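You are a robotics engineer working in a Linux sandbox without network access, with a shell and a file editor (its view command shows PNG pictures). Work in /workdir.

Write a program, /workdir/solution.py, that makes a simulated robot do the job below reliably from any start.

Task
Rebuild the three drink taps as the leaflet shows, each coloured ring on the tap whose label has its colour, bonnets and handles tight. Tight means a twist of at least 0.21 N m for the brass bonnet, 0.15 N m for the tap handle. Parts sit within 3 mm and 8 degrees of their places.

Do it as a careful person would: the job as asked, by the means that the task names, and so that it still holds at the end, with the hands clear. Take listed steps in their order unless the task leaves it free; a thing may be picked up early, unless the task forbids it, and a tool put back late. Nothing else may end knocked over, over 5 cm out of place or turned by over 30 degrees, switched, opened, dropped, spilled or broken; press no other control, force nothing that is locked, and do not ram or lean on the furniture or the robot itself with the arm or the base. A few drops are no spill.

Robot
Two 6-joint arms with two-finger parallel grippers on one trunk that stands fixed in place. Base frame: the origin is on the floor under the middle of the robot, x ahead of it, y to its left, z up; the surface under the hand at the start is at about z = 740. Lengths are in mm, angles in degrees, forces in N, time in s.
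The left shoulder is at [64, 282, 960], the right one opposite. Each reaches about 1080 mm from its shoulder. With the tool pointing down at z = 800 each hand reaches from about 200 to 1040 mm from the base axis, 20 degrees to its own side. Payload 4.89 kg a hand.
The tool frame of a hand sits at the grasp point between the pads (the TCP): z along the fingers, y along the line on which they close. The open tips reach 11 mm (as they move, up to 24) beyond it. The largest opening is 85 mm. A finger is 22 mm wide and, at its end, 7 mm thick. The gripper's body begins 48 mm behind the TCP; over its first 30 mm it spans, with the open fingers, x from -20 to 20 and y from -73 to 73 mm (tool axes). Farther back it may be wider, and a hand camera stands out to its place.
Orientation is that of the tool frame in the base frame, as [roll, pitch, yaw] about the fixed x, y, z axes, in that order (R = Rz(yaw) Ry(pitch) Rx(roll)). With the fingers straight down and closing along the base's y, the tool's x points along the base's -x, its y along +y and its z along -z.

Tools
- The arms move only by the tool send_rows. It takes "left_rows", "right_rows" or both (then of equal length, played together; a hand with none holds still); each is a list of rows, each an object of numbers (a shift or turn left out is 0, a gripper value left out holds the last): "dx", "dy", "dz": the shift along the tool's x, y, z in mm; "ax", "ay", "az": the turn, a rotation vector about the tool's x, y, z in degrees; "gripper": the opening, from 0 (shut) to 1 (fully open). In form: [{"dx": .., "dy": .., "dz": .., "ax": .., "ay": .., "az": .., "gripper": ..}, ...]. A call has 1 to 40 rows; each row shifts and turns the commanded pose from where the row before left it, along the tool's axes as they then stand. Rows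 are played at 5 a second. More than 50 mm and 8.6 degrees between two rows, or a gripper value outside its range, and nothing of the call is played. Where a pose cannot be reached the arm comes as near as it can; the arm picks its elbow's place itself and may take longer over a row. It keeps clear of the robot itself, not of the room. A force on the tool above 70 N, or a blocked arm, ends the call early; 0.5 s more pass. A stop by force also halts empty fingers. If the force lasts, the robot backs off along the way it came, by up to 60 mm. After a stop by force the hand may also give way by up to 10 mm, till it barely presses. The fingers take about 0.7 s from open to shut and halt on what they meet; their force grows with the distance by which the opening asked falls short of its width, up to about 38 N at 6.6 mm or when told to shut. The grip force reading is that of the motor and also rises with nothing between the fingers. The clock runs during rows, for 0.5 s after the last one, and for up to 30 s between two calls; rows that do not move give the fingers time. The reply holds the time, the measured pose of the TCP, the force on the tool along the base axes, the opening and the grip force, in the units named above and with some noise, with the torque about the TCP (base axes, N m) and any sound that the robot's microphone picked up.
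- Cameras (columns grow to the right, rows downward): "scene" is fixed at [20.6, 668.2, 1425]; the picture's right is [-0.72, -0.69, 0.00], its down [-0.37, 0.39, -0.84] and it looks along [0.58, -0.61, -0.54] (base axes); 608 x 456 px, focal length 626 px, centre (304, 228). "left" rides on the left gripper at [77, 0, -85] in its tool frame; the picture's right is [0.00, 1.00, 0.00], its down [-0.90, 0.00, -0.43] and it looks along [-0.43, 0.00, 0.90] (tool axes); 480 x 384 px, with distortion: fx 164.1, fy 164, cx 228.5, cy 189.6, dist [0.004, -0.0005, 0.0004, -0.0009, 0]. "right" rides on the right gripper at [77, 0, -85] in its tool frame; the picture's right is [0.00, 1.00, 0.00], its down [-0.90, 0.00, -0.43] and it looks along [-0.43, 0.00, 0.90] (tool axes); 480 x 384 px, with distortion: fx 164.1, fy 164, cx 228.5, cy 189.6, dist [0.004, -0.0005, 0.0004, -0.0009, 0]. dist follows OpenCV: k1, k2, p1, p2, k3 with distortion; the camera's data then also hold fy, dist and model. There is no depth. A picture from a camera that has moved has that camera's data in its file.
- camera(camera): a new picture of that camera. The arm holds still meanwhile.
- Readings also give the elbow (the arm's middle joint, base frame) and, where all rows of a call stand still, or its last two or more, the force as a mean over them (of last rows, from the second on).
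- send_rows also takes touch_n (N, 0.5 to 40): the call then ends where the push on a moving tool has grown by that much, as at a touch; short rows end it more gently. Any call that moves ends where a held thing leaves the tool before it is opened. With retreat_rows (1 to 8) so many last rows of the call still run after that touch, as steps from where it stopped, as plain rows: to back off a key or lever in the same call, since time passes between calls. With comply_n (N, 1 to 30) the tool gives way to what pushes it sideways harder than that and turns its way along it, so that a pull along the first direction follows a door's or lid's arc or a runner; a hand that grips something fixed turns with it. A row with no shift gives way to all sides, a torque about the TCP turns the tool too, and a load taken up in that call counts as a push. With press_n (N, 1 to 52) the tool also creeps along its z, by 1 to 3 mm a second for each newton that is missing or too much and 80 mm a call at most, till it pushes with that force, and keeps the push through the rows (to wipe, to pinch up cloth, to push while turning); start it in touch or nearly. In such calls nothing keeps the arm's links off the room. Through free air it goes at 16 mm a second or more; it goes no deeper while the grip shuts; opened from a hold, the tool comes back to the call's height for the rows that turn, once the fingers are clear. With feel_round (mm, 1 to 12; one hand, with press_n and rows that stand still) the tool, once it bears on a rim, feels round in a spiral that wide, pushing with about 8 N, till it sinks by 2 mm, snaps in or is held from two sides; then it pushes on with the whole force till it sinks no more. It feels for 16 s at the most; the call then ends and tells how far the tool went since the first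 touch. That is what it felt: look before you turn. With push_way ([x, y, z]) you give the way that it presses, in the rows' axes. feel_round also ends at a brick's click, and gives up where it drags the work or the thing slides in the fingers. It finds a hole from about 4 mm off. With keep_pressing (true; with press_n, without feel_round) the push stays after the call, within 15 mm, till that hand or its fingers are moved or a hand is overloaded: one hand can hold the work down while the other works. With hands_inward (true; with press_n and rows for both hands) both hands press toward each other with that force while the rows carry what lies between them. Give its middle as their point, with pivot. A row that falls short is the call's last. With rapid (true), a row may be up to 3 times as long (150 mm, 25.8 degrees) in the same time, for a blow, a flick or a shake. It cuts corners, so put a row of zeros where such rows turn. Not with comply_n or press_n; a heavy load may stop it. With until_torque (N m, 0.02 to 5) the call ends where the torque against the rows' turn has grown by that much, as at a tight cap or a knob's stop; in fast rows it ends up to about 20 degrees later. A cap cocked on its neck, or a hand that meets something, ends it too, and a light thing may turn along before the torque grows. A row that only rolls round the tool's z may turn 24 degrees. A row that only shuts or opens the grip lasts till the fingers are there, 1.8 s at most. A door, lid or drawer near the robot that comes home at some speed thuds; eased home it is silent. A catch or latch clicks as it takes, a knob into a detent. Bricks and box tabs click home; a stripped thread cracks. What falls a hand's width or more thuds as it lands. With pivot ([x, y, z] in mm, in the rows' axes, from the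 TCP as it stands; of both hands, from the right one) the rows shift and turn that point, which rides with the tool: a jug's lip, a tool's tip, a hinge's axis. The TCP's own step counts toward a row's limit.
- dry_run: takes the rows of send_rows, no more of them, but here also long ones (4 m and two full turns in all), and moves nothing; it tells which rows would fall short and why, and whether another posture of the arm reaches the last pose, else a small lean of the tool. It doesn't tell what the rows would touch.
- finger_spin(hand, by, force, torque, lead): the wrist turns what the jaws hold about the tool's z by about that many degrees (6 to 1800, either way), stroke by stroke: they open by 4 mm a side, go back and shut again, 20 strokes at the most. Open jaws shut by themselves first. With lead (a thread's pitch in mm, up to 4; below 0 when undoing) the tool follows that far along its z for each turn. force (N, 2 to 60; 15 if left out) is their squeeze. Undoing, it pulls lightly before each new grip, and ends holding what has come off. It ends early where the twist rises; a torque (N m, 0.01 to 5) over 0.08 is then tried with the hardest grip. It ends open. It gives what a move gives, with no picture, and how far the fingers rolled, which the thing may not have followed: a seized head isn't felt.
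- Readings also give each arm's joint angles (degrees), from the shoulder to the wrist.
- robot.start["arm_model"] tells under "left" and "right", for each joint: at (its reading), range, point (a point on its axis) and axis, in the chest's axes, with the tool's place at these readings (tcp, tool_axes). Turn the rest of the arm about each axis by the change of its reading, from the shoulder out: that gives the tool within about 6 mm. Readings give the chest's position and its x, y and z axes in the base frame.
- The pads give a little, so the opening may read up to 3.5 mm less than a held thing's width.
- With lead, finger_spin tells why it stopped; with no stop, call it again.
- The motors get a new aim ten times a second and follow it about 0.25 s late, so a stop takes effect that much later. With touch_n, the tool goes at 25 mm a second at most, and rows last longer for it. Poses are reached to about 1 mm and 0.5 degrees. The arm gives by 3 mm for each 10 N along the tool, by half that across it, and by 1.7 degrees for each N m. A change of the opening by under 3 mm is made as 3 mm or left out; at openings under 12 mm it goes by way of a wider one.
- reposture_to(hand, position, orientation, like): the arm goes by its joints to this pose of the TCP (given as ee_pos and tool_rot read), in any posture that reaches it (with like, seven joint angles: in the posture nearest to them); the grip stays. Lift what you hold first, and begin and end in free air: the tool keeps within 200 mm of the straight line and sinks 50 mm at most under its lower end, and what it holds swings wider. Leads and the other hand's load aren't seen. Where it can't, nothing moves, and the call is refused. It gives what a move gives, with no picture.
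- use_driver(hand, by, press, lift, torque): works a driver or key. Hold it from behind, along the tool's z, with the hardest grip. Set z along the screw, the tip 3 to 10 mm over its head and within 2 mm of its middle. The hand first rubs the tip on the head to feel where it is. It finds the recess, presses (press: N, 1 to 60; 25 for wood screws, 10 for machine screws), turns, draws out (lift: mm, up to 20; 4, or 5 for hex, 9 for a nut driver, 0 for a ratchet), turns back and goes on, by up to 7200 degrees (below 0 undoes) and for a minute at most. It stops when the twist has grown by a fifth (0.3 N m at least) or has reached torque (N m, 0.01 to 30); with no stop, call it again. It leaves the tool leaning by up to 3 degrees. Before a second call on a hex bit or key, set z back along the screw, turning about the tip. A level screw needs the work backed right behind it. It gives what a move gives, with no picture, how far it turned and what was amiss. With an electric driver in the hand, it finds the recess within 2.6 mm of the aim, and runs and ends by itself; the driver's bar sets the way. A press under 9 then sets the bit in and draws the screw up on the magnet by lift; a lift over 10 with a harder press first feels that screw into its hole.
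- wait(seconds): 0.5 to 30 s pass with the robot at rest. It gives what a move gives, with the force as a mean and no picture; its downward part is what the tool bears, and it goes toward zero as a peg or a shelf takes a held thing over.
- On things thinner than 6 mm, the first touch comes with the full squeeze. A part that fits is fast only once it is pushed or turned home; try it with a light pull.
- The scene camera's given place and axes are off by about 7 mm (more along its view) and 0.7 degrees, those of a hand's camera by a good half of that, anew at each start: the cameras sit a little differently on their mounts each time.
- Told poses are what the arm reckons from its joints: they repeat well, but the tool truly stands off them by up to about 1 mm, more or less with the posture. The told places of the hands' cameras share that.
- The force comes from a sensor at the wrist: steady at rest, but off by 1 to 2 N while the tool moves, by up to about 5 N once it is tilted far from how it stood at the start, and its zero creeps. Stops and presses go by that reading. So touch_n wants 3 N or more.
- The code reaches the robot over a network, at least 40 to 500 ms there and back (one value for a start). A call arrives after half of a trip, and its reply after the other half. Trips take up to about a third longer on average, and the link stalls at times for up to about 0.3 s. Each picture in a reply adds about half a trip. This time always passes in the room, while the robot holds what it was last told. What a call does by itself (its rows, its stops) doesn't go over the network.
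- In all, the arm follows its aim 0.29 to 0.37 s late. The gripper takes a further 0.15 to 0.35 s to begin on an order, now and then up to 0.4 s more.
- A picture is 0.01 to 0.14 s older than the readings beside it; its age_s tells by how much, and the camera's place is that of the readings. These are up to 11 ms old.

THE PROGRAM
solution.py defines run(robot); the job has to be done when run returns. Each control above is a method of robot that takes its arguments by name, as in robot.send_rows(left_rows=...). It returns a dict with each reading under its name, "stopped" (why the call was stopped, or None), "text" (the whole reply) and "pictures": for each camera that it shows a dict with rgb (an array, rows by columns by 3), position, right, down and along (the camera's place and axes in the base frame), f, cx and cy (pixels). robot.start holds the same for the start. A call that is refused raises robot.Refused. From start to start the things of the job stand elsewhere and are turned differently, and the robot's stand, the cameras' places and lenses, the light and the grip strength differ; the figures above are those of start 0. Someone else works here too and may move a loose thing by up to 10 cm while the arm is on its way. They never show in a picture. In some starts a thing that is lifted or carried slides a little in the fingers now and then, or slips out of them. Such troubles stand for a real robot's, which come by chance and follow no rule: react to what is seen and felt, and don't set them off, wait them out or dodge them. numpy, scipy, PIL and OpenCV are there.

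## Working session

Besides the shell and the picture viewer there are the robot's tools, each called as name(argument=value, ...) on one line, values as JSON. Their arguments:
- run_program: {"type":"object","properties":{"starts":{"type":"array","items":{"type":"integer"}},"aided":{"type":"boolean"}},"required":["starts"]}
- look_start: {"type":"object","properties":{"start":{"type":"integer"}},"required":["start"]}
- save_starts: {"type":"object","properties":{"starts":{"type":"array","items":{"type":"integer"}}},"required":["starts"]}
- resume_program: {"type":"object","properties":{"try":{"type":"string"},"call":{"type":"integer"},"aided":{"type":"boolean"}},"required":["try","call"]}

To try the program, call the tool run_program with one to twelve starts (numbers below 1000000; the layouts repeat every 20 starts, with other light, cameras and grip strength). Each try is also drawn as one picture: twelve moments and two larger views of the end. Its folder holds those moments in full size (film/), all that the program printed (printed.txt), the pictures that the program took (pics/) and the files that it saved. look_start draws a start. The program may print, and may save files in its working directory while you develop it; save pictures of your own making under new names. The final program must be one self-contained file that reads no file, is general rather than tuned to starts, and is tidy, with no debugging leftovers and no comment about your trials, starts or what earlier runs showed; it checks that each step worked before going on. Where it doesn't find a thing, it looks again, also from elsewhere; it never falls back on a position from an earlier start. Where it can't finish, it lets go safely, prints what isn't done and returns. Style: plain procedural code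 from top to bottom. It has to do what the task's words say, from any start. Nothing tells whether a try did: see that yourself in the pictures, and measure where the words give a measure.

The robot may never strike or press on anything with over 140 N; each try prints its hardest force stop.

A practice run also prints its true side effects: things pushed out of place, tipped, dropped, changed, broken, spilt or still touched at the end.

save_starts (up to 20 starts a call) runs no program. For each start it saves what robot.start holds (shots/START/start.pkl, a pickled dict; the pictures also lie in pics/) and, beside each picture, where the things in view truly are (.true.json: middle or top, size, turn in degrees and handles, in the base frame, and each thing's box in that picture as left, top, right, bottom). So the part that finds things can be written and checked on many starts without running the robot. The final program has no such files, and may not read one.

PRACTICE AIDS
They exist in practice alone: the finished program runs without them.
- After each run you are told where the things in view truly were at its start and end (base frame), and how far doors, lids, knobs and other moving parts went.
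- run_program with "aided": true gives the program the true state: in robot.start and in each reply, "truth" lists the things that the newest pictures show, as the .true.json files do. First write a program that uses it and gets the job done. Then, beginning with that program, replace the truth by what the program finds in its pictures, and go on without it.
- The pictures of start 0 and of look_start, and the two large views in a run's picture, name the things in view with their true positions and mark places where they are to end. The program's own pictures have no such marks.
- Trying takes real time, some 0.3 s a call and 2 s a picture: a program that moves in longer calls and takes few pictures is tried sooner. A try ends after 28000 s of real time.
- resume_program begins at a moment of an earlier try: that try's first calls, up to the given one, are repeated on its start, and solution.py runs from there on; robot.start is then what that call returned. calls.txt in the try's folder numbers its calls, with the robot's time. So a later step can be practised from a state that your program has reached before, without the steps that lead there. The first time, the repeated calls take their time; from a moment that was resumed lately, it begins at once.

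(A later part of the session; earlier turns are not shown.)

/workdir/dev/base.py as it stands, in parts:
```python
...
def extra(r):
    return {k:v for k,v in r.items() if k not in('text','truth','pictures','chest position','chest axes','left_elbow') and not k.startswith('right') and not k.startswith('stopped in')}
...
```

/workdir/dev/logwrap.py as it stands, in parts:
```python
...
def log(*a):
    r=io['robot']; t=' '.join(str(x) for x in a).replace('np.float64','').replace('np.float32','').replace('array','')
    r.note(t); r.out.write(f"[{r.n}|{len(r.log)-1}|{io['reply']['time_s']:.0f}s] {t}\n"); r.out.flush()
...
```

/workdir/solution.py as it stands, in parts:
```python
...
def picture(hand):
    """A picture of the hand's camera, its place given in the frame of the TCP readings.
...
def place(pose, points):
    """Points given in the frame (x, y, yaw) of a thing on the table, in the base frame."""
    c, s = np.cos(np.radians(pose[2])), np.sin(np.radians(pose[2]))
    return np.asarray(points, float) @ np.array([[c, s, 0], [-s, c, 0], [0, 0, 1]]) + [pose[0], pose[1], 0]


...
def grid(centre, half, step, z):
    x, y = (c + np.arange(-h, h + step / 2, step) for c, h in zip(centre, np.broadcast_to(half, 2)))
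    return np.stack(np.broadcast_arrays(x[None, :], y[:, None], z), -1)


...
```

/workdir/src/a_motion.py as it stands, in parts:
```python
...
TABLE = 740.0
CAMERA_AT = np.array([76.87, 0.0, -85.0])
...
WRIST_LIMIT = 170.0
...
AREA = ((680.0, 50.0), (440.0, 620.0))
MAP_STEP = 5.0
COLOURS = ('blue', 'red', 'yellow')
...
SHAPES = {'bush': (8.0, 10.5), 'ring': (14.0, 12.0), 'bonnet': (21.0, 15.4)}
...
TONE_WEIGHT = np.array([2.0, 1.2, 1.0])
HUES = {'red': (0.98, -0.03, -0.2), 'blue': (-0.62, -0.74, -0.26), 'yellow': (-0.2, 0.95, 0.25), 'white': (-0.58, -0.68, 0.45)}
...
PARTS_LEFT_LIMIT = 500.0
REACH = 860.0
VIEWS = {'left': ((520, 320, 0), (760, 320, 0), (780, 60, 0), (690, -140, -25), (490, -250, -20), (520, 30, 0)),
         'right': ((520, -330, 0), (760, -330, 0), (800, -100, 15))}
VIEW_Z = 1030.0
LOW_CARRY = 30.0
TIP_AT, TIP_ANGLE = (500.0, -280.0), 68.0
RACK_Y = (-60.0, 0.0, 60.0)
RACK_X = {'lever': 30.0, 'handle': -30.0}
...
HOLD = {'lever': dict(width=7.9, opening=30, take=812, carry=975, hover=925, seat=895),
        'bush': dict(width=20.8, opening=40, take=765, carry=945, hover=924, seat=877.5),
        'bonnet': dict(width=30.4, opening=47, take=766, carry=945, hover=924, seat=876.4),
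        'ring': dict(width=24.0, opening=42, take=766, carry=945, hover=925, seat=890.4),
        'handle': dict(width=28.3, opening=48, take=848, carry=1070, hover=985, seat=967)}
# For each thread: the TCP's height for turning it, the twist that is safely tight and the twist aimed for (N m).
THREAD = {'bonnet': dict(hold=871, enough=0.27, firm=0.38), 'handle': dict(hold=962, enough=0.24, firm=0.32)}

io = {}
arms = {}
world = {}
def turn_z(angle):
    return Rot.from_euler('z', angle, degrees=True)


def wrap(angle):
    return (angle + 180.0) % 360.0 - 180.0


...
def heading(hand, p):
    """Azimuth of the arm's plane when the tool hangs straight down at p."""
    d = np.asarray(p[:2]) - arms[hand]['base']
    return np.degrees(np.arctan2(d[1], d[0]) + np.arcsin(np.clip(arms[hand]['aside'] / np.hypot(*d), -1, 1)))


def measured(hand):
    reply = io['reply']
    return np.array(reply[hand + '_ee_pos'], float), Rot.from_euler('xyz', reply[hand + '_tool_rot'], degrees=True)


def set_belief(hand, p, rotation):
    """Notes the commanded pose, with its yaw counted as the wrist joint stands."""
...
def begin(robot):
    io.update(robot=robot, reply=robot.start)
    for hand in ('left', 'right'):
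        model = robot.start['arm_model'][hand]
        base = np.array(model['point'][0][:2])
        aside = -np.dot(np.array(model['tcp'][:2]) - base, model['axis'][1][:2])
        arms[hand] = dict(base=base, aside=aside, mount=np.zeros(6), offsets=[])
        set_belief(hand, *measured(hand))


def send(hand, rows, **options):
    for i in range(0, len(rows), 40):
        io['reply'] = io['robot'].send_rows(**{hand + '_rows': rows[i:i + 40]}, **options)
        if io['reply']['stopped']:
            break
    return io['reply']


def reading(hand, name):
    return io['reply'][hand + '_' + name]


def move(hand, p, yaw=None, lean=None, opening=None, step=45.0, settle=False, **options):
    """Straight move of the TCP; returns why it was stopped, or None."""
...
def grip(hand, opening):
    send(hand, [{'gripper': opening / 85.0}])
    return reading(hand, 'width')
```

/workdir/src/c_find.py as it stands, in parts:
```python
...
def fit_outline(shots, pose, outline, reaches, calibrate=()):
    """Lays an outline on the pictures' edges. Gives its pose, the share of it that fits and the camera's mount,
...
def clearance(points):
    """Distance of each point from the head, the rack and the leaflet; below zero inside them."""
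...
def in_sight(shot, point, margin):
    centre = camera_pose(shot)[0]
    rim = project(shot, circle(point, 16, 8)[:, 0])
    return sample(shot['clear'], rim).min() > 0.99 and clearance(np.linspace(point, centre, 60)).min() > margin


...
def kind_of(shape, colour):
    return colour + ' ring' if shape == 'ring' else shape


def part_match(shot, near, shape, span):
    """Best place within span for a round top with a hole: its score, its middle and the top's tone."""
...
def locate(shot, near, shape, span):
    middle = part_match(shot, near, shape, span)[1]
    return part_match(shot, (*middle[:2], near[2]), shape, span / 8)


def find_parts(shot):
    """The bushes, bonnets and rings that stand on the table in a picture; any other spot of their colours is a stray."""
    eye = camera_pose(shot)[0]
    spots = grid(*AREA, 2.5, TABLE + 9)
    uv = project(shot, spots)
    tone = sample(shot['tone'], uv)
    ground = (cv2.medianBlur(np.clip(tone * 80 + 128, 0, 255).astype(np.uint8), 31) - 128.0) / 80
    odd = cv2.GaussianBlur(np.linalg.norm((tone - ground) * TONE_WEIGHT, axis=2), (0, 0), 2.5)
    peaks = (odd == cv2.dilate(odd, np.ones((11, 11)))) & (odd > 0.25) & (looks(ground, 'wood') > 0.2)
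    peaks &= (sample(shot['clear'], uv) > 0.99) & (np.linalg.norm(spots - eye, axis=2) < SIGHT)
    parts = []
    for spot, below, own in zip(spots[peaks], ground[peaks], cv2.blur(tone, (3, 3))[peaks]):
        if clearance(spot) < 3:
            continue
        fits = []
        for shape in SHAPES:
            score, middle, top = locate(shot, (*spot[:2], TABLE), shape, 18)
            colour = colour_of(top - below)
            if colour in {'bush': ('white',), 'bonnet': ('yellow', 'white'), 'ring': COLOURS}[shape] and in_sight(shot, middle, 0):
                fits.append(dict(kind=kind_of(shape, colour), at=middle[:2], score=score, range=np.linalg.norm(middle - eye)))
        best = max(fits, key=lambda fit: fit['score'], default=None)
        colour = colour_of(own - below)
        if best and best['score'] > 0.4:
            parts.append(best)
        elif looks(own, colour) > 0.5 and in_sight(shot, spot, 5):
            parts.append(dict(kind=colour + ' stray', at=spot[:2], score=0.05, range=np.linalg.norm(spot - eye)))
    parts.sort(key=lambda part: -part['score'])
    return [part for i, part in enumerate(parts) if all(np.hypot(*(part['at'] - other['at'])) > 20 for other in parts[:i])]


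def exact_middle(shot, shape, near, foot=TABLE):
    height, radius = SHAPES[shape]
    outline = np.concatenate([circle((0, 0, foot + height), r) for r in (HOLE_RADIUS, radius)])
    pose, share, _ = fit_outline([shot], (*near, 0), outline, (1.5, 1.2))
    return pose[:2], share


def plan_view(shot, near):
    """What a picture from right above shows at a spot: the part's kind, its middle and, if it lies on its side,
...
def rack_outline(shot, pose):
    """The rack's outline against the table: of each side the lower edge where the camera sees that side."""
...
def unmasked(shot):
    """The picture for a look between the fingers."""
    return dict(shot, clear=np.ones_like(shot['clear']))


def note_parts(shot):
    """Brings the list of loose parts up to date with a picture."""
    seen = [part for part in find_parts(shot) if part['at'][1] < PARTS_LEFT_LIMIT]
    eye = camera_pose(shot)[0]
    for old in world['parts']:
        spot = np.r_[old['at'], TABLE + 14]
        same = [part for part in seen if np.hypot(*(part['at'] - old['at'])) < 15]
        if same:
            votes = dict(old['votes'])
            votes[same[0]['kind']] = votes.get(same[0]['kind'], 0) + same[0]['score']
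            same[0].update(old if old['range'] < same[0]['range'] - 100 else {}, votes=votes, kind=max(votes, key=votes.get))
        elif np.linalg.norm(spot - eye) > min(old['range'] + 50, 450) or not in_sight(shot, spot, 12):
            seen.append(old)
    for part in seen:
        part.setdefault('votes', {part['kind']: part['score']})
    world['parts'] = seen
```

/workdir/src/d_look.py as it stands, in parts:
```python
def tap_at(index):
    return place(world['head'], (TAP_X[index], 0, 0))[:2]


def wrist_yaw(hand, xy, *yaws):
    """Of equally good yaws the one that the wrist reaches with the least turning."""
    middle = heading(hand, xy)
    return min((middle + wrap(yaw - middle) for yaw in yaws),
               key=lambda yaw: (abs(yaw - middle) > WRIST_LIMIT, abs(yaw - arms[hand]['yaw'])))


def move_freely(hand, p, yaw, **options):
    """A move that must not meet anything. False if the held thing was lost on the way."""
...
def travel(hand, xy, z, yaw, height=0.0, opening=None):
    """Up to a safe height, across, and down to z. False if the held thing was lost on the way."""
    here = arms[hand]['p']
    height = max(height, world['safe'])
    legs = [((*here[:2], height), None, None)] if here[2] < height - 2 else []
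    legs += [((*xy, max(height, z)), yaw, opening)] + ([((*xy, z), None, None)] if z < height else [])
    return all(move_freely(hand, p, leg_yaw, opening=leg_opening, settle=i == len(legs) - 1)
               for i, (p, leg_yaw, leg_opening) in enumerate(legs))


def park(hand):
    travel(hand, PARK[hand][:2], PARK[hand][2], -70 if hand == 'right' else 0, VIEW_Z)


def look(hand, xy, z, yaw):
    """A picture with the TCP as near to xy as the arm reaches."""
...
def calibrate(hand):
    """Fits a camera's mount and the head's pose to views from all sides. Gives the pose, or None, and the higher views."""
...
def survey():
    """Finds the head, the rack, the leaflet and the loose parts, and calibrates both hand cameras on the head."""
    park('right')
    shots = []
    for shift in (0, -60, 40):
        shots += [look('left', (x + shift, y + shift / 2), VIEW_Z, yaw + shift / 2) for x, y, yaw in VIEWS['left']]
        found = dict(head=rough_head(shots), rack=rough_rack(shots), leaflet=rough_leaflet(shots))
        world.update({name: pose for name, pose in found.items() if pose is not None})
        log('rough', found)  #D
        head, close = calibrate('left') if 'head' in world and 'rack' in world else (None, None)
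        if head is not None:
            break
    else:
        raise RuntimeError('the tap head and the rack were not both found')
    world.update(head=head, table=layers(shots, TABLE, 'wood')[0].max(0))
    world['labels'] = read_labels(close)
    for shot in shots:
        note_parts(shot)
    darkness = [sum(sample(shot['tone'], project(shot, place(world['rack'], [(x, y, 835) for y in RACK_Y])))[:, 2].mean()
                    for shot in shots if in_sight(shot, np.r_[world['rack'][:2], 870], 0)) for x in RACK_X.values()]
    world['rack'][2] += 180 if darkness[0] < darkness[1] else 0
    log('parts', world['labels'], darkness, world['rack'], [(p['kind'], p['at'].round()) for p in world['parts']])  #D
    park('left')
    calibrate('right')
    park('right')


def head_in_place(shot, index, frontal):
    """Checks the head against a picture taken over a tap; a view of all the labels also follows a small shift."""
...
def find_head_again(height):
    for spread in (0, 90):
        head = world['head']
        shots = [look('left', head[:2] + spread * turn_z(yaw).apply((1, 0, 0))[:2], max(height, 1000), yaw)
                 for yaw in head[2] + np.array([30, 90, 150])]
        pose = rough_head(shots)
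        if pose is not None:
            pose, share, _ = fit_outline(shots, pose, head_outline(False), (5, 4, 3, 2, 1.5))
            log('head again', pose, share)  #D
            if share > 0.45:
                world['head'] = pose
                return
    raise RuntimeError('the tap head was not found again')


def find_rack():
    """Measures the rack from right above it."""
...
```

```bash
cd /workdir && cat > src/e_pick.py <<'EOF'


def shape_of(kind):
    return kind.split()[-1]


def holding(hand):
    return arms[hand]['held'] is not None and abs(reading(hand, 'width') - arms[hand]['width']) < 2.5


def release(hand):
    grip(hand, HOLD[shape_of(arms[hand]['held'])]['opening'])
    arms[hand]['held'] = None


def seize(hand, kind, width=None):
    """Shuts the jaws on a part, and opens them again if what they meet is not as wide as it should be."""
    arms[hand].update(held=kind, width=grip(hand, 0), gripped_at=measured(hand)[0][2])
    if abs(arms[hand]['width'] - (width or HOLD[shape_of(kind)]['width'])) > 1.8:
        log('ODD width', kind, arms[hand]['width'])  #D
        release(hand)
    return holding(hand)


def hand_points(opening):
    """Points on the gripper and its camera, in the frame of a level hand with z up."""
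    half = opening / 2
    levels = ((-22, 11, half + 8), (0, 11, half + 11), (20, 13, half + 24), (48, 20, half + 42), (78, 20, half + 42), (78, 33, 22))
    points = [(i * x, j * y, z) for z, x, y in levels for i in (-1, 0, 1) for j in (-1, 1)]
    return np.array(points + [(-x, y, z) for x in (57, 85, 112) for y in (-22, 22) for z in (74, 110)], float)


def hand_room(xy, z, yaw, opening):
    """The gap between a level hand and the head, the rack and the leaflet."""
    return clearance(place((*xy, yaw), hand_points(opening)) + [0, 0, z]).min()


def grasp_room(xy, yaw, hold):
    """The gap round a hand that takes a part off the table, other parts included."""
    points = place((*xy, yaw), hand_points(hold['opening']))
    low = points[points[:, 2] + hold['take'] < TABLE + 30, :2]
    gaps = [max(np.linalg.norm(low - other['at'], axis=1).min() - 16, 0) for other in world['parts']]
    return min([hand_room(xy, hold['take'], yaw, hold['opening'])] + gaps)


def grasp_yaw(hand, xy, hold, wish):
    """The yaw nearest to the one wished for at which the hand has room round a part."""
    yaws = heading(hand, xy) + np.arange(-160, 161, 5)
    return max(yaws, key=lambda yaw: min(grasp_room(xy, yaw, hold), 15) - 0.01 * abs(yaw - wish))


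def reaches(hand, xy):
    return np.linalg.norm(xy - arms[hand]['base']) < REACH


def forget(part):
    world['parts'] = [other for other in world['parts'] if other is not part]


def remember(kind, at):
    world['parts'].append(dict(kind=kind, at=at, range=400, votes={kind: 1}))


def stray_of(kind):
    return {'bonnet': 'yellow', 'bush': 'white'}.get(kind, kind.split()[0]) + ' stray'


def candidates(kind):
    """The known parts of a kind, nearest first, and after them the strays of its colour."""
    return sorted((part for part in world['parts'] if part['kind'] in (kind, stray_of(kind))),
                  key=lambda part: (part['kind'] != kind, np.linalg.norm(part['at'] - arms['left']['base'])))


def look_around(hand, xy):
    for yaw in arms[hand]['yaw'] + np.array([0, 150]):
        note_parts(look(hand, xy, 980, yaw))


def search(kind):
    """Looks over the whole table, from more and more sides, until a part of this kind shows."""
    for turn, hand in itertools.product((0, 130, -130), ('left', 'right')):
        for x, y, yaw in VIEWS[hand]:
            note_parts(look(hand, (x - abs(turn), y), VIEW_Z, yaw + turn))
            if candidates(kind):
                return
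    raise RuntimeError('no %s was found' % kind)


def approach(hand, kind, xy, yaw):
    """Brings the open hand close over a part on the table and looks between the fingers."""
    hold = HOLD[shape_of(kind)]
    log('room', round(hand_room(xy, hold['take'], yaw, hold['opening']), 1))  #D
    if hand_room(xy, hold['take'], yaw, hold['opening']) < -3:
        raise RuntimeError('the hand has no room round the %s' % kind)
    travel(hand, xy, hold['take'] + 36, yaw, opening=hold['opening'])
    return unmasked(picture(hand))


def pick(hand, kind, xy, width=None):
    take = HOLD[shape_of(kind)]['take']
    move(hand, (*xy, take + 20), settle=True)
    if move(hand, (*xy, take), step=5, touch_n=6) and measured(hand)[0][2] > take + 3:
        log('take touched', measured(hand)[0])  #D
        return False
    return seize(hand, kind, width)


def take_part(hand, part):
    """Takes an upright part off the table. False if it is not there, or not in the jaws afterwards."""
    kind, shape = part['kind'], shape_of(part['kind'])
    forget(part)
    yaw = grasp_yaw(hand, part['at'], HOLD[shape], wrist_yaw(hand, part['at'], world['head'][2] + 90))
    shot = approach(hand, kind, part['at'], yaw)
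    score, middle, top = locate(shot, (*part['at'], TABLE), shape, 9)
    xy, share = exact_middle(shot, shape, middle[:2])
    colour = max(COLOURS, key=lambda name: np.dot(top[:2] * TONE_WEIGHT[:2], HUES[name][:2]))
    log('take', hand, kind, part['at'], xy - part['at'], round(yaw), round(score, 2), round(share, 2), colour)  #D
    if score > UPRIGHT and kind_of(shape, colour) == kind and pick(hand, kind, xy):
        return True
    look_around(hand, part['at'])
    for other in world['parts']:
        if other['kind'] == kind and np.linalg.norm(other['at'] - part['at']) < 6:
            other.update(kind=stray_of(kind), votes={stray_of(kind): 10})
    return False


def free_spot(near, behind=(0.0, 0.0)):
    """A clear piece of table that both arms reach, with nothing in the way from there to behind it."""
    spots = grid(*AREA, MAP_STEP, TABLE + 5)
    good = cv2.blur(world['table'], (21, 21)) > 0.93
    for arm in arms.values():
        good &= np.linalg.norm(spots[..., :2] - arm['base'], axis=2) < REACH - 50
    for shift in np.linspace((0, 0, 0), (*behind, 0), 4):
        good &= clearance(spots + shift) > 75
        for part in world['parts']:
            good &= np.linalg.norm((spots + shift)[..., :2] - part['at'], axis=2) > 65
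    if not good.any():
        raise RuntimeError('there is no free spot on the table')
    return min(spots[good][:, :2], key=lambda spot: np.linalg.norm(spot - near))


def carry(hand, xy, z, yaw):
    """Brings the held part to xy and z. If it is lost on the way, looks where it went and gives False.

    A small part stays close over the table as far as the hand has room, so that it cannot fall far."""
    arm = arms[hand]
    shape = shape_of(arm['held'])
    low, arrived = HOLD[shape]['take'] + LOW_CARRY, False
    if shape in SHAPES and arm['p'][2] < low + 5:
        poses = np.linspace((*arm['p'][:2], arm['yaw']), (*xy, yaw), 60)
        room = np.array([hand_room(pose[:2], low, pose[2], arm['width']) for pose in poses])
        count = np.logical_and.accumulate(room >= min(25, room[0] - 1)).sum()
        log('glide', count, round(np.hypot(*(poses[count - 1][:2] - xy))))  #D
        for pose in poses[[0, count - 1]]:
            if holding(hand):
                move_freely(hand, (*pose[:2], low), pose[2], step=25)
        arrived = count == len(poses) and z <= low
    if holding(hand) and not arrived:
        travel(hand, xy, z, yaw, HOLD[shape]['carry'])
    if not holding(hand):
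        log('LOST', arm['held'], measured(hand)[0], reading(hand, 'width'))  #D
        arm['held'] = None
        look_around(hand, arm['p'][:2])
    return holding(hand)


def set_down(hand):
    """Stands the held part on the nearest free spot."""
    kind = arms[hand]['held']
    hold = HOLD[shape_of(kind)]
    spot = free_spot(arms[hand]['p'][:2])
    if carry(hand, spot, hold['take'] + LOW_CARRY, grasp_yaw(hand, spot, hold, arms[hand]['yaw'])):
        move(hand, (*spot, hold['take'] + 12), settle=True)
        move(hand, (*spot, hold['take'] - 2), step=4, touch_n=4)
        release(hand)
        remember(kind, spot)


def tip_over(yaw):
    """The right hand leans the part that it holds, the side toward its camera up, and lets it settle on the table."""
    lean = Rot.from_euler('y', TIP_ANGLE, degrees=True)
    spot = free_spot(TIP_AT, 240 * direction(yaw))
    if carry('right', spot, HOLD[shape_of(arms['right']['held'])]['take'] + LOW_CARRY, yaw):
        move_freely('right', (*spot, TABLE + 42), yaw, lean=lean, settle=True)
        move('right', (*spot, TABLE + 15), yaw, lean, step=3, touch_n=4)
        log('tipped', spot, measured('right')[0], reading('right', 'width'))  #D
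        release('right')
        move_freely('right', (*spot, TABLE + 90), yaw, lean=lean)
        move_freely('right', (*spot, TABLE + 130), yaw, settle=True)
        look_around('right', spot)


def look_down_on(hand, at):
    """A picture with the camera right above a spot, as low as there is room for."""
    views = [(at + CAMERA_AT[0] * direction(yaw), z, yaw) for z in (850, world['safe'])
             for yaw in heading(hand, at) + np.array([150, -150, 120, -120, 90, -90])]
    xy, z, yaw = next(view for view in views if view[1] > 850 or hand_room(*view, 50) > 20)
    travel(hand, xy, z, wrist_yaw(hand, xy, yaw), opening=50)
    return picture(hand)


def stand_up(stray):
    """Looks closely at a stray. A part on its side or upside down is given a quarter turn, always the same way round."""
    forget(stray)
    hand = 'right' if reaches('right', stray['at']) else 'left'
    seen = plan_view(look_down_on(hand, stray['at']), stray['at'])
    log('ODD stray', stray['kind'], stray['at'], seen)  #D
    if seen is None:
        world['blanks'].append(stray['at'])
        return look_around(hand, stray['at'])
    kind, at, axis = seen
    hold, wish, by_ends = HOLD[shape_of(kind)], heading('right', TIP_AT) - 70, False
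    if axis is None:
        if kind != 'bonnet' or locate(approach(hand, kind, at, grasp_yaw(hand, at, hold, wish)), (*at, TABLE), kind, 9)[0] > UPRIGHT:
            return remember(kind, at)
    else:
        grasps = [(wrist_yaw(hand, at, axis + 90 * k), k % 2) for k in range(4)]
        yaw, by_ends = max((grasp for grasp in grasps if abs(grasp[0] - heading(hand, at)) < WRIST_LIMIT),
                           key=lambda grasp: min(grasp_room(at, grasp[0], hold), 6) - 4 * grasp[1] - 0.002 * abs(grasp[0] - wish))
        approach(hand, kind, at, yaw)
    if not pick(hand, kind, at, SHAPES[shape_of(kind)][0] if by_ends else None):
        look_around(hand, at)
    elif hand == 'right' and not by_ends:
        tip_over(wish)
    else:
        set_down(hand)


def fetch_part(kind):
    """Gets a bush, a bonnet or a ring into the left hand; the right hand brings over what is out of its reach."""
    for _ in range(14):
        if not candidates(kind):
            search(kind)
        part = candidates(kind)[0]
        if part['kind'] != kind:
            stand_up(part)
        elif reaches('left', part['at']):
            if take_part('left', part):
                return
        elif take_part('right', part):
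            set_down('right')
    raise RuntimeError('the %s could not be picked up' % kind)


def rack_slot(kind, rack):
    return place(rack, (RACK_X[kind], RACK_Y[world[kind]], 0))[:2]


def fetch_from_rack(kind):
    hold = HOLD[kind]
    for _ in range(5):
        find_rack()
        rack = world['rack']
        xy = rack_slot(kind, rack)
        travel('left', xy, hold['take'] + 38, wrist_yaw('left', xy, rack[2] + 180), opening=hold['opening'])
        shot = picture('left')
        pose, share, _ = fit_outline([shot], rack, rack_outline(shot, rack), (3, 2))
        log('rack near', pose - rack, round(share, 2))  #D
        in_place = share > 0.4 and np.linalg.norm(rack_slot(kind, pose) - xy) < 4
        if in_place and not move('left', (*xy, hold['take']), step=5, touch_n=6) and seize('left', kind):
            move('left', (*xy, hold['take'] + 30), step=8)
            return
    raise RuntimeError('no %s could be taken from the rack' % kind)
EOF
cat > src/f_fit.py <<'EOF'


def height():
    return measured('left')[0][2]


def pressing(rows, force, **options):
    """Plays rows while the left hand presses down; returns why they were stopped, or None."""
    stopped = send('left', rows, press_n=force, **options)['stopped']
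    p, rotation = measured('left')
    set_belief('left', p - [0, 0, 0.3 * max(reading('left', 'contact_force')[2], 0)], rotation)
    return stopped


def lower_home(aim, top, seat):
    """Lowers the held part from top to seat, feeling for the way where it meets a rim. True if it got there."""
    kind, yaw = arms['left']['held'], arms['left']['yaw']
    move('left', (*aim, top), settle=True)
    for radius in (3, 4, 6, 0):
        stopped = move('left', (*aim, seat - 5), yaw, step=3, touch_n=4)
        log('lowered', measured('left')[0] - [*aim, seat], reading('left', 'contact_force'), (stopped or '')[:40])  #D
        before = height()
        if radius and before > seat + 3.5 and holding('left'):
            stopped = pressing([{}] * 5, 6, feel_round=radius)
            log('felt', radius, measured('left')[0] - [*aim, seat], reading('left', 'contact_force'), (stopped or '')[:60])  #D
        if not holding('left'):
            log('ODD lost lowering')  #D
            move('left', (*aim, top), yaw)
            release('left')
            return not move('left', (*aim, seat + 2), yaw, step=5, touch_n=4) and seize('left', kind)
        if height() < seat + 3.5:
            return True
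        if height() > before - 2:
            move('left', (*aim, before + 4), yaw, settle=True)
    return False


def let_go():
    release('left')
    move('left', arms['left']['p'] + [0, 0, 30], step=15)


def put_back(hand):
    """Returns the held part to the table or to its place in the rack."""
    kind = arms[hand]['held']
    if kind not in RACK_X:
        return set_down(hand)
    xy, take = rack_slot(kind, world['rack']), HOLD[kind]['take']
    if carry(hand, xy, take + 45, wrist_yaw(hand, xy, world['rack'][2] + 180)):
        lower_home(xy, take + 40, take)
    if holding(hand):
        let_go()


def over_tap(index):
    """Brings the held part over its tap. Returns where the TCP has to go down, or None if the part was lost."""
    shape = shape_of(arms['left']['held'])
    hold = HOLD[shape]
    for _ in range(3):
        head = world['head']
        yaw = wrist_yaw('left', tap_at(index), *((head[2], head[2] + 180) if shape == 'lever' else (head[2] + 90,)))
        if not carry('left', tap_at(index), hold['hover'], yaw):
            return None
        shot = picture('left')
        if head_in_place(shot, index, shape != 'lever'):
            break
        find_head_again(hold['carry'])
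    else:
        raise RuntimeError('the tap head is not where it was measured')
    if shape not in SHAPES:
        return tap_at(index)
    foot = shot['tcp'][2] - (arms['left']['gripped_at'] - TABLE)
    score, middle, _ = part_match(unmasked(shot), (*shot['tcp'][:2], foot), shape, 6)
    xy, share = exact_middle(unmasked(shot), shape, middle[:2], foot)
    log('in hand', round(score, 2), round(share, 2), turn_z(-yaw).apply([*(xy - shot['tcp'][:2]), 0])[:2])  #D
    off_middle = np.dot(xy - shot['tcp'][:2], direction(yaw)) if share > 0.3 else 0.0
    return tap_at(index) - off_middle * direction(yaw)


def regrip(index, z):
    """Lets go, winds the wrist back as far as it goes and takes hold again."""
    kind, xy = arms['left']['held'], tap_at(index)
    release('left')
    move('left', (*xy, z), heading('left', xy) + WRIST_LIMIT - 2, settle=True)
    world['zero'] = reading('left', 'moment')[2]
    return seize('left', kind)


def turn_left_over(index):
    return arms['left']['yaw'] - (heading('left', tap_at(index)) - WRIST_LIMIT + 2)


def nudge(angle):
    """Turns the held part a little; returns the torque with which it then resists being tightened."""
    send('left', [{'az': angle}, {}, {}])
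    set_belief('left', arms['left']['p'], measured('left')[1])
    return reading('left', 'moment')[2] - world['zero']


def tighten(thread, index):
    """Turns on in small steps while the twist grows. True when it is firm, or stays high while the pads slip."""
    twists = []
    while turn_left_over(index) > 8:
        twists.append(nudge(4.0))
        high = sum(twist > thread['enough'] for twist in twists)
        if high > 10 or (high > 1 and twists[-1] > thread['firm']):
            log('curve', np.array(twists))  #D
            return True
        if len(twists) > 3 and max(twists[-4:]) < 0.06:
            break
    log('curve on', np.array(twists))  #D
    return False


def screw_down(kind, index):
    """Turns a bonnet or a handle down its thread and tightens it. What binds before the thread's end is backed off."""
    thread, turned = THREAD[kind], 0.0
    for _ in range(18):
        start, count = arms['left']['yaw'], int(turn_left_over(index) / 22)
        stopped = count > 0 and pressing([{'az': 22.0}] * count, 3, until_torque=0.12)
        log('stroke', count, measured('left')[0] - [*tap_at(index), 0], round(arms['left']['yaw']), reading('left', 'contact_force'), (stopped or '')[:40])  #D
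        if stopped and turned + start - arms['left']['yaw'] < thread['turn']:
            log('ODD binds')  #D
            pressing([{'az': -22.0}] * max(1, int((start - arms['left']['yaw']) / 22)), 3)
        elif stopped and tighten(thread, index):
            log('turned', round(turned + start - arms['left']['yaw']))  #D
            if kind == 'handle':
                # The lever has twisted in its slot; this takes it back toward straight.
                log('back', round(nudge(-8.0), 2))  #R nudge(-8.0)
            return True
        turned += start - arms['left']['yaw']
        if turn_left_over(index) < 60 and not regrip(index, min(height(), thread['hold'])):
            break
    return False


def mount(kind, index):
    """Fetches one part and fits it to a tap."""
    shape = shape_of(kind)
    hold = HOLD[shape]
    for _ in range(5):
        log('==', kind, index)  #D
        if shape in RACK_X:
            fetch_from_rack(kind)
        else:
            fetch_part(kind)
        aim = over_tap(index)
        if aim is not None and lower_home(aim, hold['hover'] - 3, hold['seat']):
            break
        if holding('left'):
            log('ODD put back')  #D
            move('left', (*arms['left']['p'][:2], hold['hover']), step=8)
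            put_back('left')
    else:
        raise RuntimeError('the %s did not go onto its tap' % kind)
    if shape in RACK_X:
        world[kind] += 1
    tight = shape not in THREAD or screw_down(kind, index)
    if shape == 'handle':
        world['safe'] = 1010
    if holding('left'):
        let_go()
    if not tight:
        raise RuntimeError('the %s did not get tight' % kind)


def clear_hands():
    """Puts down what the working hand still holds and takes it out of the way."""
    hand = world['working']
    try:
        if holding(hand):
            put_back(hand)
        park(hand)
    except RuntimeError as trouble:
        print('The %s hand could not be cleared: %s.' % (hand, trouble))
        grip(hand, 50)


def run(robot):
    begin(robot)
    steps = [(shape, index) for shape in ('lever', 'bush', 'bonnet', 'ring', 'handle') for index in range(3)]
    try:
        survey()
        while steps:
            shape, index = steps[0]
            mount(kind_of(shape, world['labels'][index]), index)
            steps.pop(0)
    except Exception as trouble:
        import traceback; traceback.print_exc()  #D
        print('Stopped: %s. Not done: %s.' % (trouble, ', '.join('%s on tap %d' % (shape, index + 1) for shape, index in steps)))
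    clear_hands()
EOF
python - <<'EOF'
def sub(f,a,b):
    s=open(f).read(); assert s.count(a)==1,(f,a,s.count(a)); open(f,'w').write(s.replace(a,b))
f='src/a_motion.py'
sub(f,"""def wrap(""","""def direction(angle):
    return turn_z(angle).apply((1, 0, 0))[:2]


def wrap(""")
sub(f,"mount=np.zeros(6), offsets=[])","mount=np.zeros(6), offsets=[], held=None)")
sub(f,"""    io.update(robot=robot, reply=robot.start)
""","""    io.update(robot=robot, reply=robot.start)
    world.clear()
    world.update(parts=[], blanks=[], safe=935, lever=0, handle=0, zero=0.0, working='right')
""")
sub(f,"LOW_CARRY = 30.0\n","LOW_CARRY = 30.0\nUPRIGHT = 0.6\n")
sub(f,"dict(hold=871, enough","dict(hold=871, turn=900, enough")
sub(f,"dict(hold=962, enough","dict(hold=962, turn=1300, enough")
f='src/c_find.py'
sub(f,"in_sight(shot, spot, 5):","in_sight(shot, spot, 15 if colour == 'white' else 5):")
sub(f,"""    seen = [part for part in find_parts(shot) if part['at'][1] < PARTS_LEFT_LIMIT]
""","""    seen = [part for part in find_parts(shot) if part['at'][1] < PARTS_LEFT_LIMIT
            and ('stray' not in part['kind'] or all(np.hypot(*(part['at'] - at)) > 20 for at in world['blanks']))]
""")
f='src/d_look.py'
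sub(f,'''    """Up to a safe height, across, and down to z. False if the held thing was lost on the way."""
''','''    """Up to a safe height, across, and down to z, the other arm parked. False if the held thing was lost on the way."""
    if world['working'] != hand:
        park(world['working'])
        world['working'] = hand
''')
sub(f,"""    park('right')
    shots = []""","    shots = []")
sub(f,"""    park('left')
    calibrate('right')
    park('right')
""","    calibrate('right')\n")
s=open(f).read().replace("turn_z(yaw).apply((1, 0, 0))[:2]","direction(yaw)"); open(f,'w').write(s)
EOF
cat > build.sh <<'EOF'
# build.sh dev [extra.py] | final
cd /workdir
if [ "$1" = final ]; then cat src/[a-z]_*.py | grep -v '#D$' | sed -E 's/^( *).*#R (.*)$/\1\2/' > solution.py
else cat src/[a-z]_*.py dev/logwrap.py $2 > solution.py; fi
python -m py_compile solution.py && wc -l solution.py
EOF
sh build.sh final; python -m pyflakes solution.py 2>&1 | head
```

```text
1070 solution.py
python3.13: No module named pyflakes
```

```bash
cd /workdir && ls && cat build.sh && wc -l src/*.py && cat src/a_motion.py src/b_camera.py
```

```text
__pycache__
build.sh
dev
pics
runs
shots
solution.py
src
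src_v1
start0
v
# build.sh dev [extra.py] | final
cd /workdir
if [ "$1" = final ]; then cat src/[a-z]_*.py | grep -v '#D$' | sed -E 's/^( *).*#R (.*)$/\1\2/' > solution.py
else cat src/[a-z]_*.py dev/logwrap.py $2 > solution.py; fi
python -m py_compile solution.py && wc -l solution.py
  157 src/a_motion.py
   98 src/b_camera.py
  245 src/c_find.py
  145 src/d_look.py
  263 src/e_pick.py
  191 src/f_fit.py
 1099 total
import itertools

import cv2
import numpy as np
from scipy.optimize import least_squares
from scipy.spatial.transform import Rotation as Rot

TABLE = 740.0
CAMERA_AT = np.array([76.87, 0.0, -85.0])
CAMERA_AXES = np.array([[0, -0.9028, -0.43], [1, 0, 0], [0, -0.43, 0.9028]])
WRIST_LIMIT = 170.0
PARK = {'left': (420, 520, 1100), 'right': (300, -690, 1100)}

AREA = ((680.0, 50.0), (440.0, 620.0))
MAP_STEP = 5.0
COLOURS = ('blue', 'red', 'yellow')
TAP_X = (-90.0, 0.0, 90.0)
NECK_Z, NECK_RADII = 852.0, (11.05, 6.8)
LABEL_Y, LABEL_Z, LABEL_HALF = -47.1, 752.2, (36.9, 11.9)
RACK_Z, RACK_HALF = 762.0, (55.0, 85.0)
LEAFLET_HALF, LEAFLET_LEAN = 210.0, 0.6
BLOCKS = (('head', (-146, -62, 730), (146, 101, 753)), ('head', (-146, 38, 730), (146, 101, 847)),
          ('head', (-106, -52, 730), (106, 40, 815)), ('head', (-107, -17, 730), (107, 40, 895)),
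          ('rack', (-56, -86, 730), (56, 86, 763)), ('rack', (24, -66, 730), (36, 66, 810)),
          ('rack', (-46, -76, 730), (-14, 76, 858)), ('leaflet', (0, -225, 730), (200, 225, 1010)))
SHAPES = {'bush': (8.0, 10.5), 'ring': (14.0, 12.0), 'bonnet': (21.0, 15.4)}
HOLE_RADIUS = 4.5
TONE_WEIGHT = np.array([2.0, 1.2, 1.0])
HUES = {'red': (0.98, -0.03, -0.2), 'blue': (-0.62, -0.74, -0.26), 'yellow': (-0.2, 0.95, 0.25), 'white': (-0.58, -0.68, 0.45)}
SIGHT = 620.0
PARTS_LEFT_LIMIT = 500.0
REACH = 860.0
VIEWS = {'left': ((520, 320, 0), (760, 320, 0), (780, 60, 0), (690, -140, -25), (490, -250, -20), (520, 30, 0)),
         'right': ((520, -330, 0), (760, -330, 0), (800, -100, 15))}
VIEW_Z = 1030.0
LOW_CARRY = 30.0
UPRIGHT = 0.6
TIP_AT, TIP_ANGLE = (500.0, -280.0), 68.0
RACK_Y = (-60.0, 0.0, 60.0)
RACK_X = {'lever': 30.0, 'handle': -30.0}
# For each kind: its width in the jaws, the opening for it, and the TCP's height when taking it, when carrying it,
# over the tap and when it has gone down as far as it goes without turning.
HOLD = {'lever': dict(width=7.9, opening=30, take=812, carry=975, hover=925, seat=895),
        'bush': dict(width=20.8, opening=40, take=765, carry=945, hover=924, seat=877.5),
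        'bonnet': dict(width=30.4, opening=47, take=766, carry=945, hover=924, seat=876.4),
        'ring': dict(width=24.0, opening=42, take=766, carry=945, hover=925, seat=890.4),
        'handle': dict(width=28.3, opening=48, take=848, carry=1070, hover=985, seat=967)}
# For each thread: the TCP's height for turning it, the twist that is safely tight and the twist aimed for (N m).
THREAD = {'bonnet': dict(hold=871, turn=900, enough=0.27, firm=0.38), 'handle': dict(hold=962, turn=1300, enough=0.24, firm=0.32)}

io = {}
arms = {}
world = {}


def turn_z(angle):
    return Rot.from_euler('z', angle, degrees=True)


def direction(angle):
    return turn_z(angle).apply((1, 0, 0))[:2]


def wrap(angle):
    return (angle + 180.0) % 360.0 - 180.0


def tool_rotation(yaw, lean=None):
    lean = Rot.identity() if lean is None else lean
    return turn_z(yaw) * lean * Rot.from_euler('y', 180, degrees=True)


def heading(hand, p):
    """Azimuth of the arm's plane when the tool hangs straight down at p."""
    d = np.asarray(p[:2]) - arms[hand]['base']
    return np.degrees(np.arctan2(d[1], d[0]) + np.arcsin(np.clip(arms[hand]['aside'] / np.hypot(*d), -1, 1)))


def measured(hand):
    reply = io['reply']
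    return np.array(reply[hand + '_ee_pos'], float), Rot.from_euler('xyz', reply[hand + '_tool_rot'], degrees=True)


def set_belief(hand, p, rotation):
    """Notes the commanded pose, with its yaw counted as the wrist joint stands."""
    joints = io['reply'][hand + '_joint angles']
    near = (joints[6] - joints[0]) * (1 if hand == 'left' else -1)
    flat = rotation * Rot.from_euler('y', 180, degrees=True)
    x, y, z, w = flat.as_quat()
    yaw = near + wrap(np.degrees(2 * np.arctan2(z, w)) - near)
    arms[hand].update(p=np.array(p, float), yaw=yaw, lean=turn_z(-yaw) * flat)


def begin(robot):
    io.update(robot=robot, reply=robot.start)
    world.clear()
    world.update(parts=[], blanks=[], safe=935, lever=0, handle=0, zero=0.0, working='right')
    for hand in ('left', 'right'):
        model = robot.start['arm_model'][hand]
        base = np.array(model['point'][0][:2])
        aside = -np.dot(np.array(model['tcp'][:2]) - base, model['axis'][1][:2])
        arms[hand] = dict(base=base, aside=aside, mount=np.zeros(6), offsets=[], held=None)
        set_belief(hand, *measured(hand))


def send(hand, rows, **options):
    for i in range(0, len(rows), 40):
        io['reply'] = io['robot'].send_rows(**{hand + '_rows': rows[i:i + 40]}, **options)
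        if io['reply']['stopped']:
            break
    return io['reply']


def reading(hand, name):
    return io['reply'][hand + '_' + name]


def move(hand, p, yaw=None, lean=None, opening=None, step=45.0, settle=False, **options):
    """Straight move of the TCP; returns why it was stopped, or None."""
    arm = arms[hand]
    p = np.array(p, float)
    lean = Rot.identity() if lean is None else lean
    yaw = arm['yaw'] if yaw is None else yaw
    middle = heading(hand, p)
    if abs(yaw - middle) > WRIST_LIMIT + 3:
        yaw = middle + np.clip(wrap(yaw - middle), -WRIST_LIMIT, WRIST_LIMIT)
    tip = (arm['lean'].inv() * lean).as_rotvec()
    angle = abs(yaw - arm['yaw']) + np.degrees(np.linalg.norm(tip))
    count = max(1, int(np.ceil(np.linalg.norm(p - arm['p']) / step)), int(np.ceil(angle / (8 if options else 18))))
    if angle / count > 8:
        options['rapid'] = True
    rows, before = [], tool_rotation(arm['yaw'], arm['lean'])
    for k in range(1, count + 1):
        now = tool_rotation(arm['yaw'] + (yaw - arm['yaw']) * k / count, arm['lean'] * Rot.from_rotvec(tip * k / count))
        values = np.r_[before.inv().apply((p - arm['p']) / count), (before.inv() * now).as_rotvec(degrees=True)]
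        rows.append(dict(zip(('dx', 'dy', 'dz', 'ax', 'ay', 'az'), map(float, values))))
        before = now
    if opening is not None:
        rows[0]['gripper'] = opening / 85.0
    stopped = send(hand, rows + [{}] * (3 if settle else 0), **options)['stopped']
    q, rotation = measured(hand)
    aim = tool_rotation(yaw, lean)
    if stopped and 'line' in stopped:
        along = (p - arm['p']) / np.linalg.norm(p - arm['p'])
        set_belief(hand, arm['p'] + along * np.dot(q - arm['p'], along), aim)
    elif stopped or np.linalg.norm(q - p) > 12:
        set_belief(hand, q, rotation)
    elif settle:
        set_belief(hand, p + 0.6 * (q - p), aim * Rot.from_rotvec(0.6 * (aim.inv() * rotation).as_rotvec()))
    else:
        set_belief(hand, p, aim)
    return stopped


def grip(hand, opening):
    send(hand, [{'gripper': opening / 85.0}])
    return reading(hand, 'width')


def picture(hand):
    """A picture of the hand's camera, its place given in the frame of the TCP readings.

    'tone' holds each pixel's redness, yellowness and lightness against the table's wood;
    'clear' marks the pixels that the fingers do not cover."""
    arm = arms[hand]
    shot = io['robot'].camera(camera=hand)['pictures'][hand]
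    axes = np.array([shot['right'], shot['down'], shot['along']]).T
    tcp = shot['position'] - axes @ CAMERA_AXES.T @ CAMERA_AT
    arm['offsets'].append(tcp - measured(hand)[0])
    offset = np.median(arm['offsets'], axis=0)
    smooth = cv2.GaussianBlur(shot['rgb'].astype(np.float32), (0, 0), 0.6)
    red, green, blue = np.moveaxis(smooth + 6, 2, 0)
    wooden = (green > 0.5 * red) & (green < 0.82 * red) & (blue < 0.75 * green) & (red > 70)
    if wooden.sum() > 8000 or 'wood' not in arm:
        arm['wood'] = np.median(smooth[wooden], axis=0)
    red, green, blue = np.moveaxis(np.log((smooth + 6) / (arm['wood'] + 6)), 2, 0)
    clear = np.zeros(red.shape, np.float32)
    clear[4:int(shot['cy']) + 14, 4:-4] = 1
    return dict(shot, hand=hand, axes=axes, position=shot['position'] - offset, tcp=tcp - offset, tool=axes @ CAMERA_AXES.T,
                smooth=smooth, light=arm['wood'][0], clear=clear,
                tone=np.dstack([red - green, (red + green) / 2 - blue, (red + green) / 2]).astype(np.float32))


def camera_pose(shot, mount=None):
    mount = arms[shot['hand']]['mount'] if mount is None else mount
    return shot['position'] + shot['axes'] @ mount[3:], shot['axes'] @ Rot.from_rotvec(mount[:3], degrees=True).as_matrix()


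def project(shot, points, mount=None):
    centre, axes = camera_pose(shot, mount)
    d = (np.asarray(points, float) - centre) @ axes
    depth = np.maximum(d[..., 2], 1.0)
    x, y = np.clip(d[..., 0] / depth, -3, 3), np.clip(d[..., 1] / depth, -3, 3)
    k1, k2, p1, p2, k3 = shot['dist']
    r = x * x + y * y
    s = 1 + r * (k1 + r * (k2 + r * k3))
    return np.stack([shot['cx'] + shot['f'] * (x * s + 2 * p1 * x * y + p2 * (r + 2 * x * x)),
                     shot['cy'] + shot['fy'] * (y * s + p1 * (r + 2 * y * y) + 2 * p2 * x * y)], -1)


def sample(image, uv):
    flat = np.asarray(uv, np.float32).reshape(len(uv), -1, 2)
    values = cv2.remap(image, flat[..., 0], flat[..., 1], cv2.INTER_LINEAR)
    return values.reshape(np.shape(uv)[:-1] + image.shape[2:])


def place(pose, points):
    """Points given in the frame (x, y, yaw) of a thing on the table, in the base frame."""
    c, s = np.cos(np.radians(pose[2])), np.sin(np.radians(pose[2]))
    return np.asarray(points, float) @ np.array([[c, s, 0], [-s, c, 0], [0, 0, 1]]) + [pose[0], pose[1], 0]


def local(pose, points):
    return place((0, 0, -pose[2]), np.asarray(points, float) - [pose[0], pose[1], 0])


def grid(centre, half, step, z):
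    x, y = (c + np.arange(-h, h + step / 2, step) for c, h in zip(centre, np.broadcast_to(half, 2)))
    return np.stack(np.broadcast_arrays(x[None, :], y[:, None], z), -1)


def circle(centre, radius, count=24):
    """Points of a level circle, each with its direction along the line."""
    a = np.arange(count) * 2 * np.pi / count
    out = np.c_[np.cos(a), np.sin(a), 0 * a]
    return np.stack([np.asarray(centre, float) + radius * out, np.c_[-out[:, 1], out[:, 0], 0 * a]], 1)


def rectangle(centre, half, spacing=7.0):
    points = []
    for along, side in itertools.product((0, 1), (-1, 1)):
        for s in np.arange(-half[along] + 4, half[along] - 3.9, spacing):
            points.append([np.array(centre, float) + np.eye(3)[along] * s + np.eye(3)[1 - along] * side * half[1 - along],
                           np.eye(3)[along]])
    return np.array(points)


def find_edges(shot, points, ahead, reach, mount=None):
    """Looks across an outline for the nearest strong edge; gives its pixels, the normals and which were found."""
    uv = project(shot, points, mount)
    along = project(shot, ahead, mount) - uv
    along /= np.linalg.norm(along, axis=1)[:, None] + 1e-9
    normal = np.c_[-along[:, 1], along[:, 0]]
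    t = np.arange(-reach - 1, reach + 1.01, 0.25)
    line = uv[:, None] + t[None, :, None] * normal[:, None]
    profile = sum(sample(shot['smooth'], line + k * along[:, None]) for k in (-0.7, 0, 0.7)) / 3
    slope, t = np.linalg.norm(profile[:, 4:] - profile[:, :-4], axis=2), t[2:-2]
    peak = np.zeros(slope.shape, bool)
    peak[:, 2:-2] = (slope[:, 2:-2] >= slope[:, 1:-3]) & (slope[:, 2:-2] >= slope[:, 3:-1])
    best = np.clip((slope * peak * np.exp(-0.5 * (t / (0.9 * reach)) ** 2)).argmax(1), 2, len(t) - 3)
    index = np.arange(len(best))
    before, top, after = (slope[index, best + k] for k in (-2, 0, 2))
    shift = t[best] + 0.5 * np.clip(0.5 * (before - after) / np.minimum(before - 2 * top + after, -1e-6), -1, 1)
    clear = sample(shot['clear'], uv) > 0.99
    return uv + shift[:, None] * normal, normal, clear & peak[index, best] & (top > 0.06 * shot['light']), clear
```

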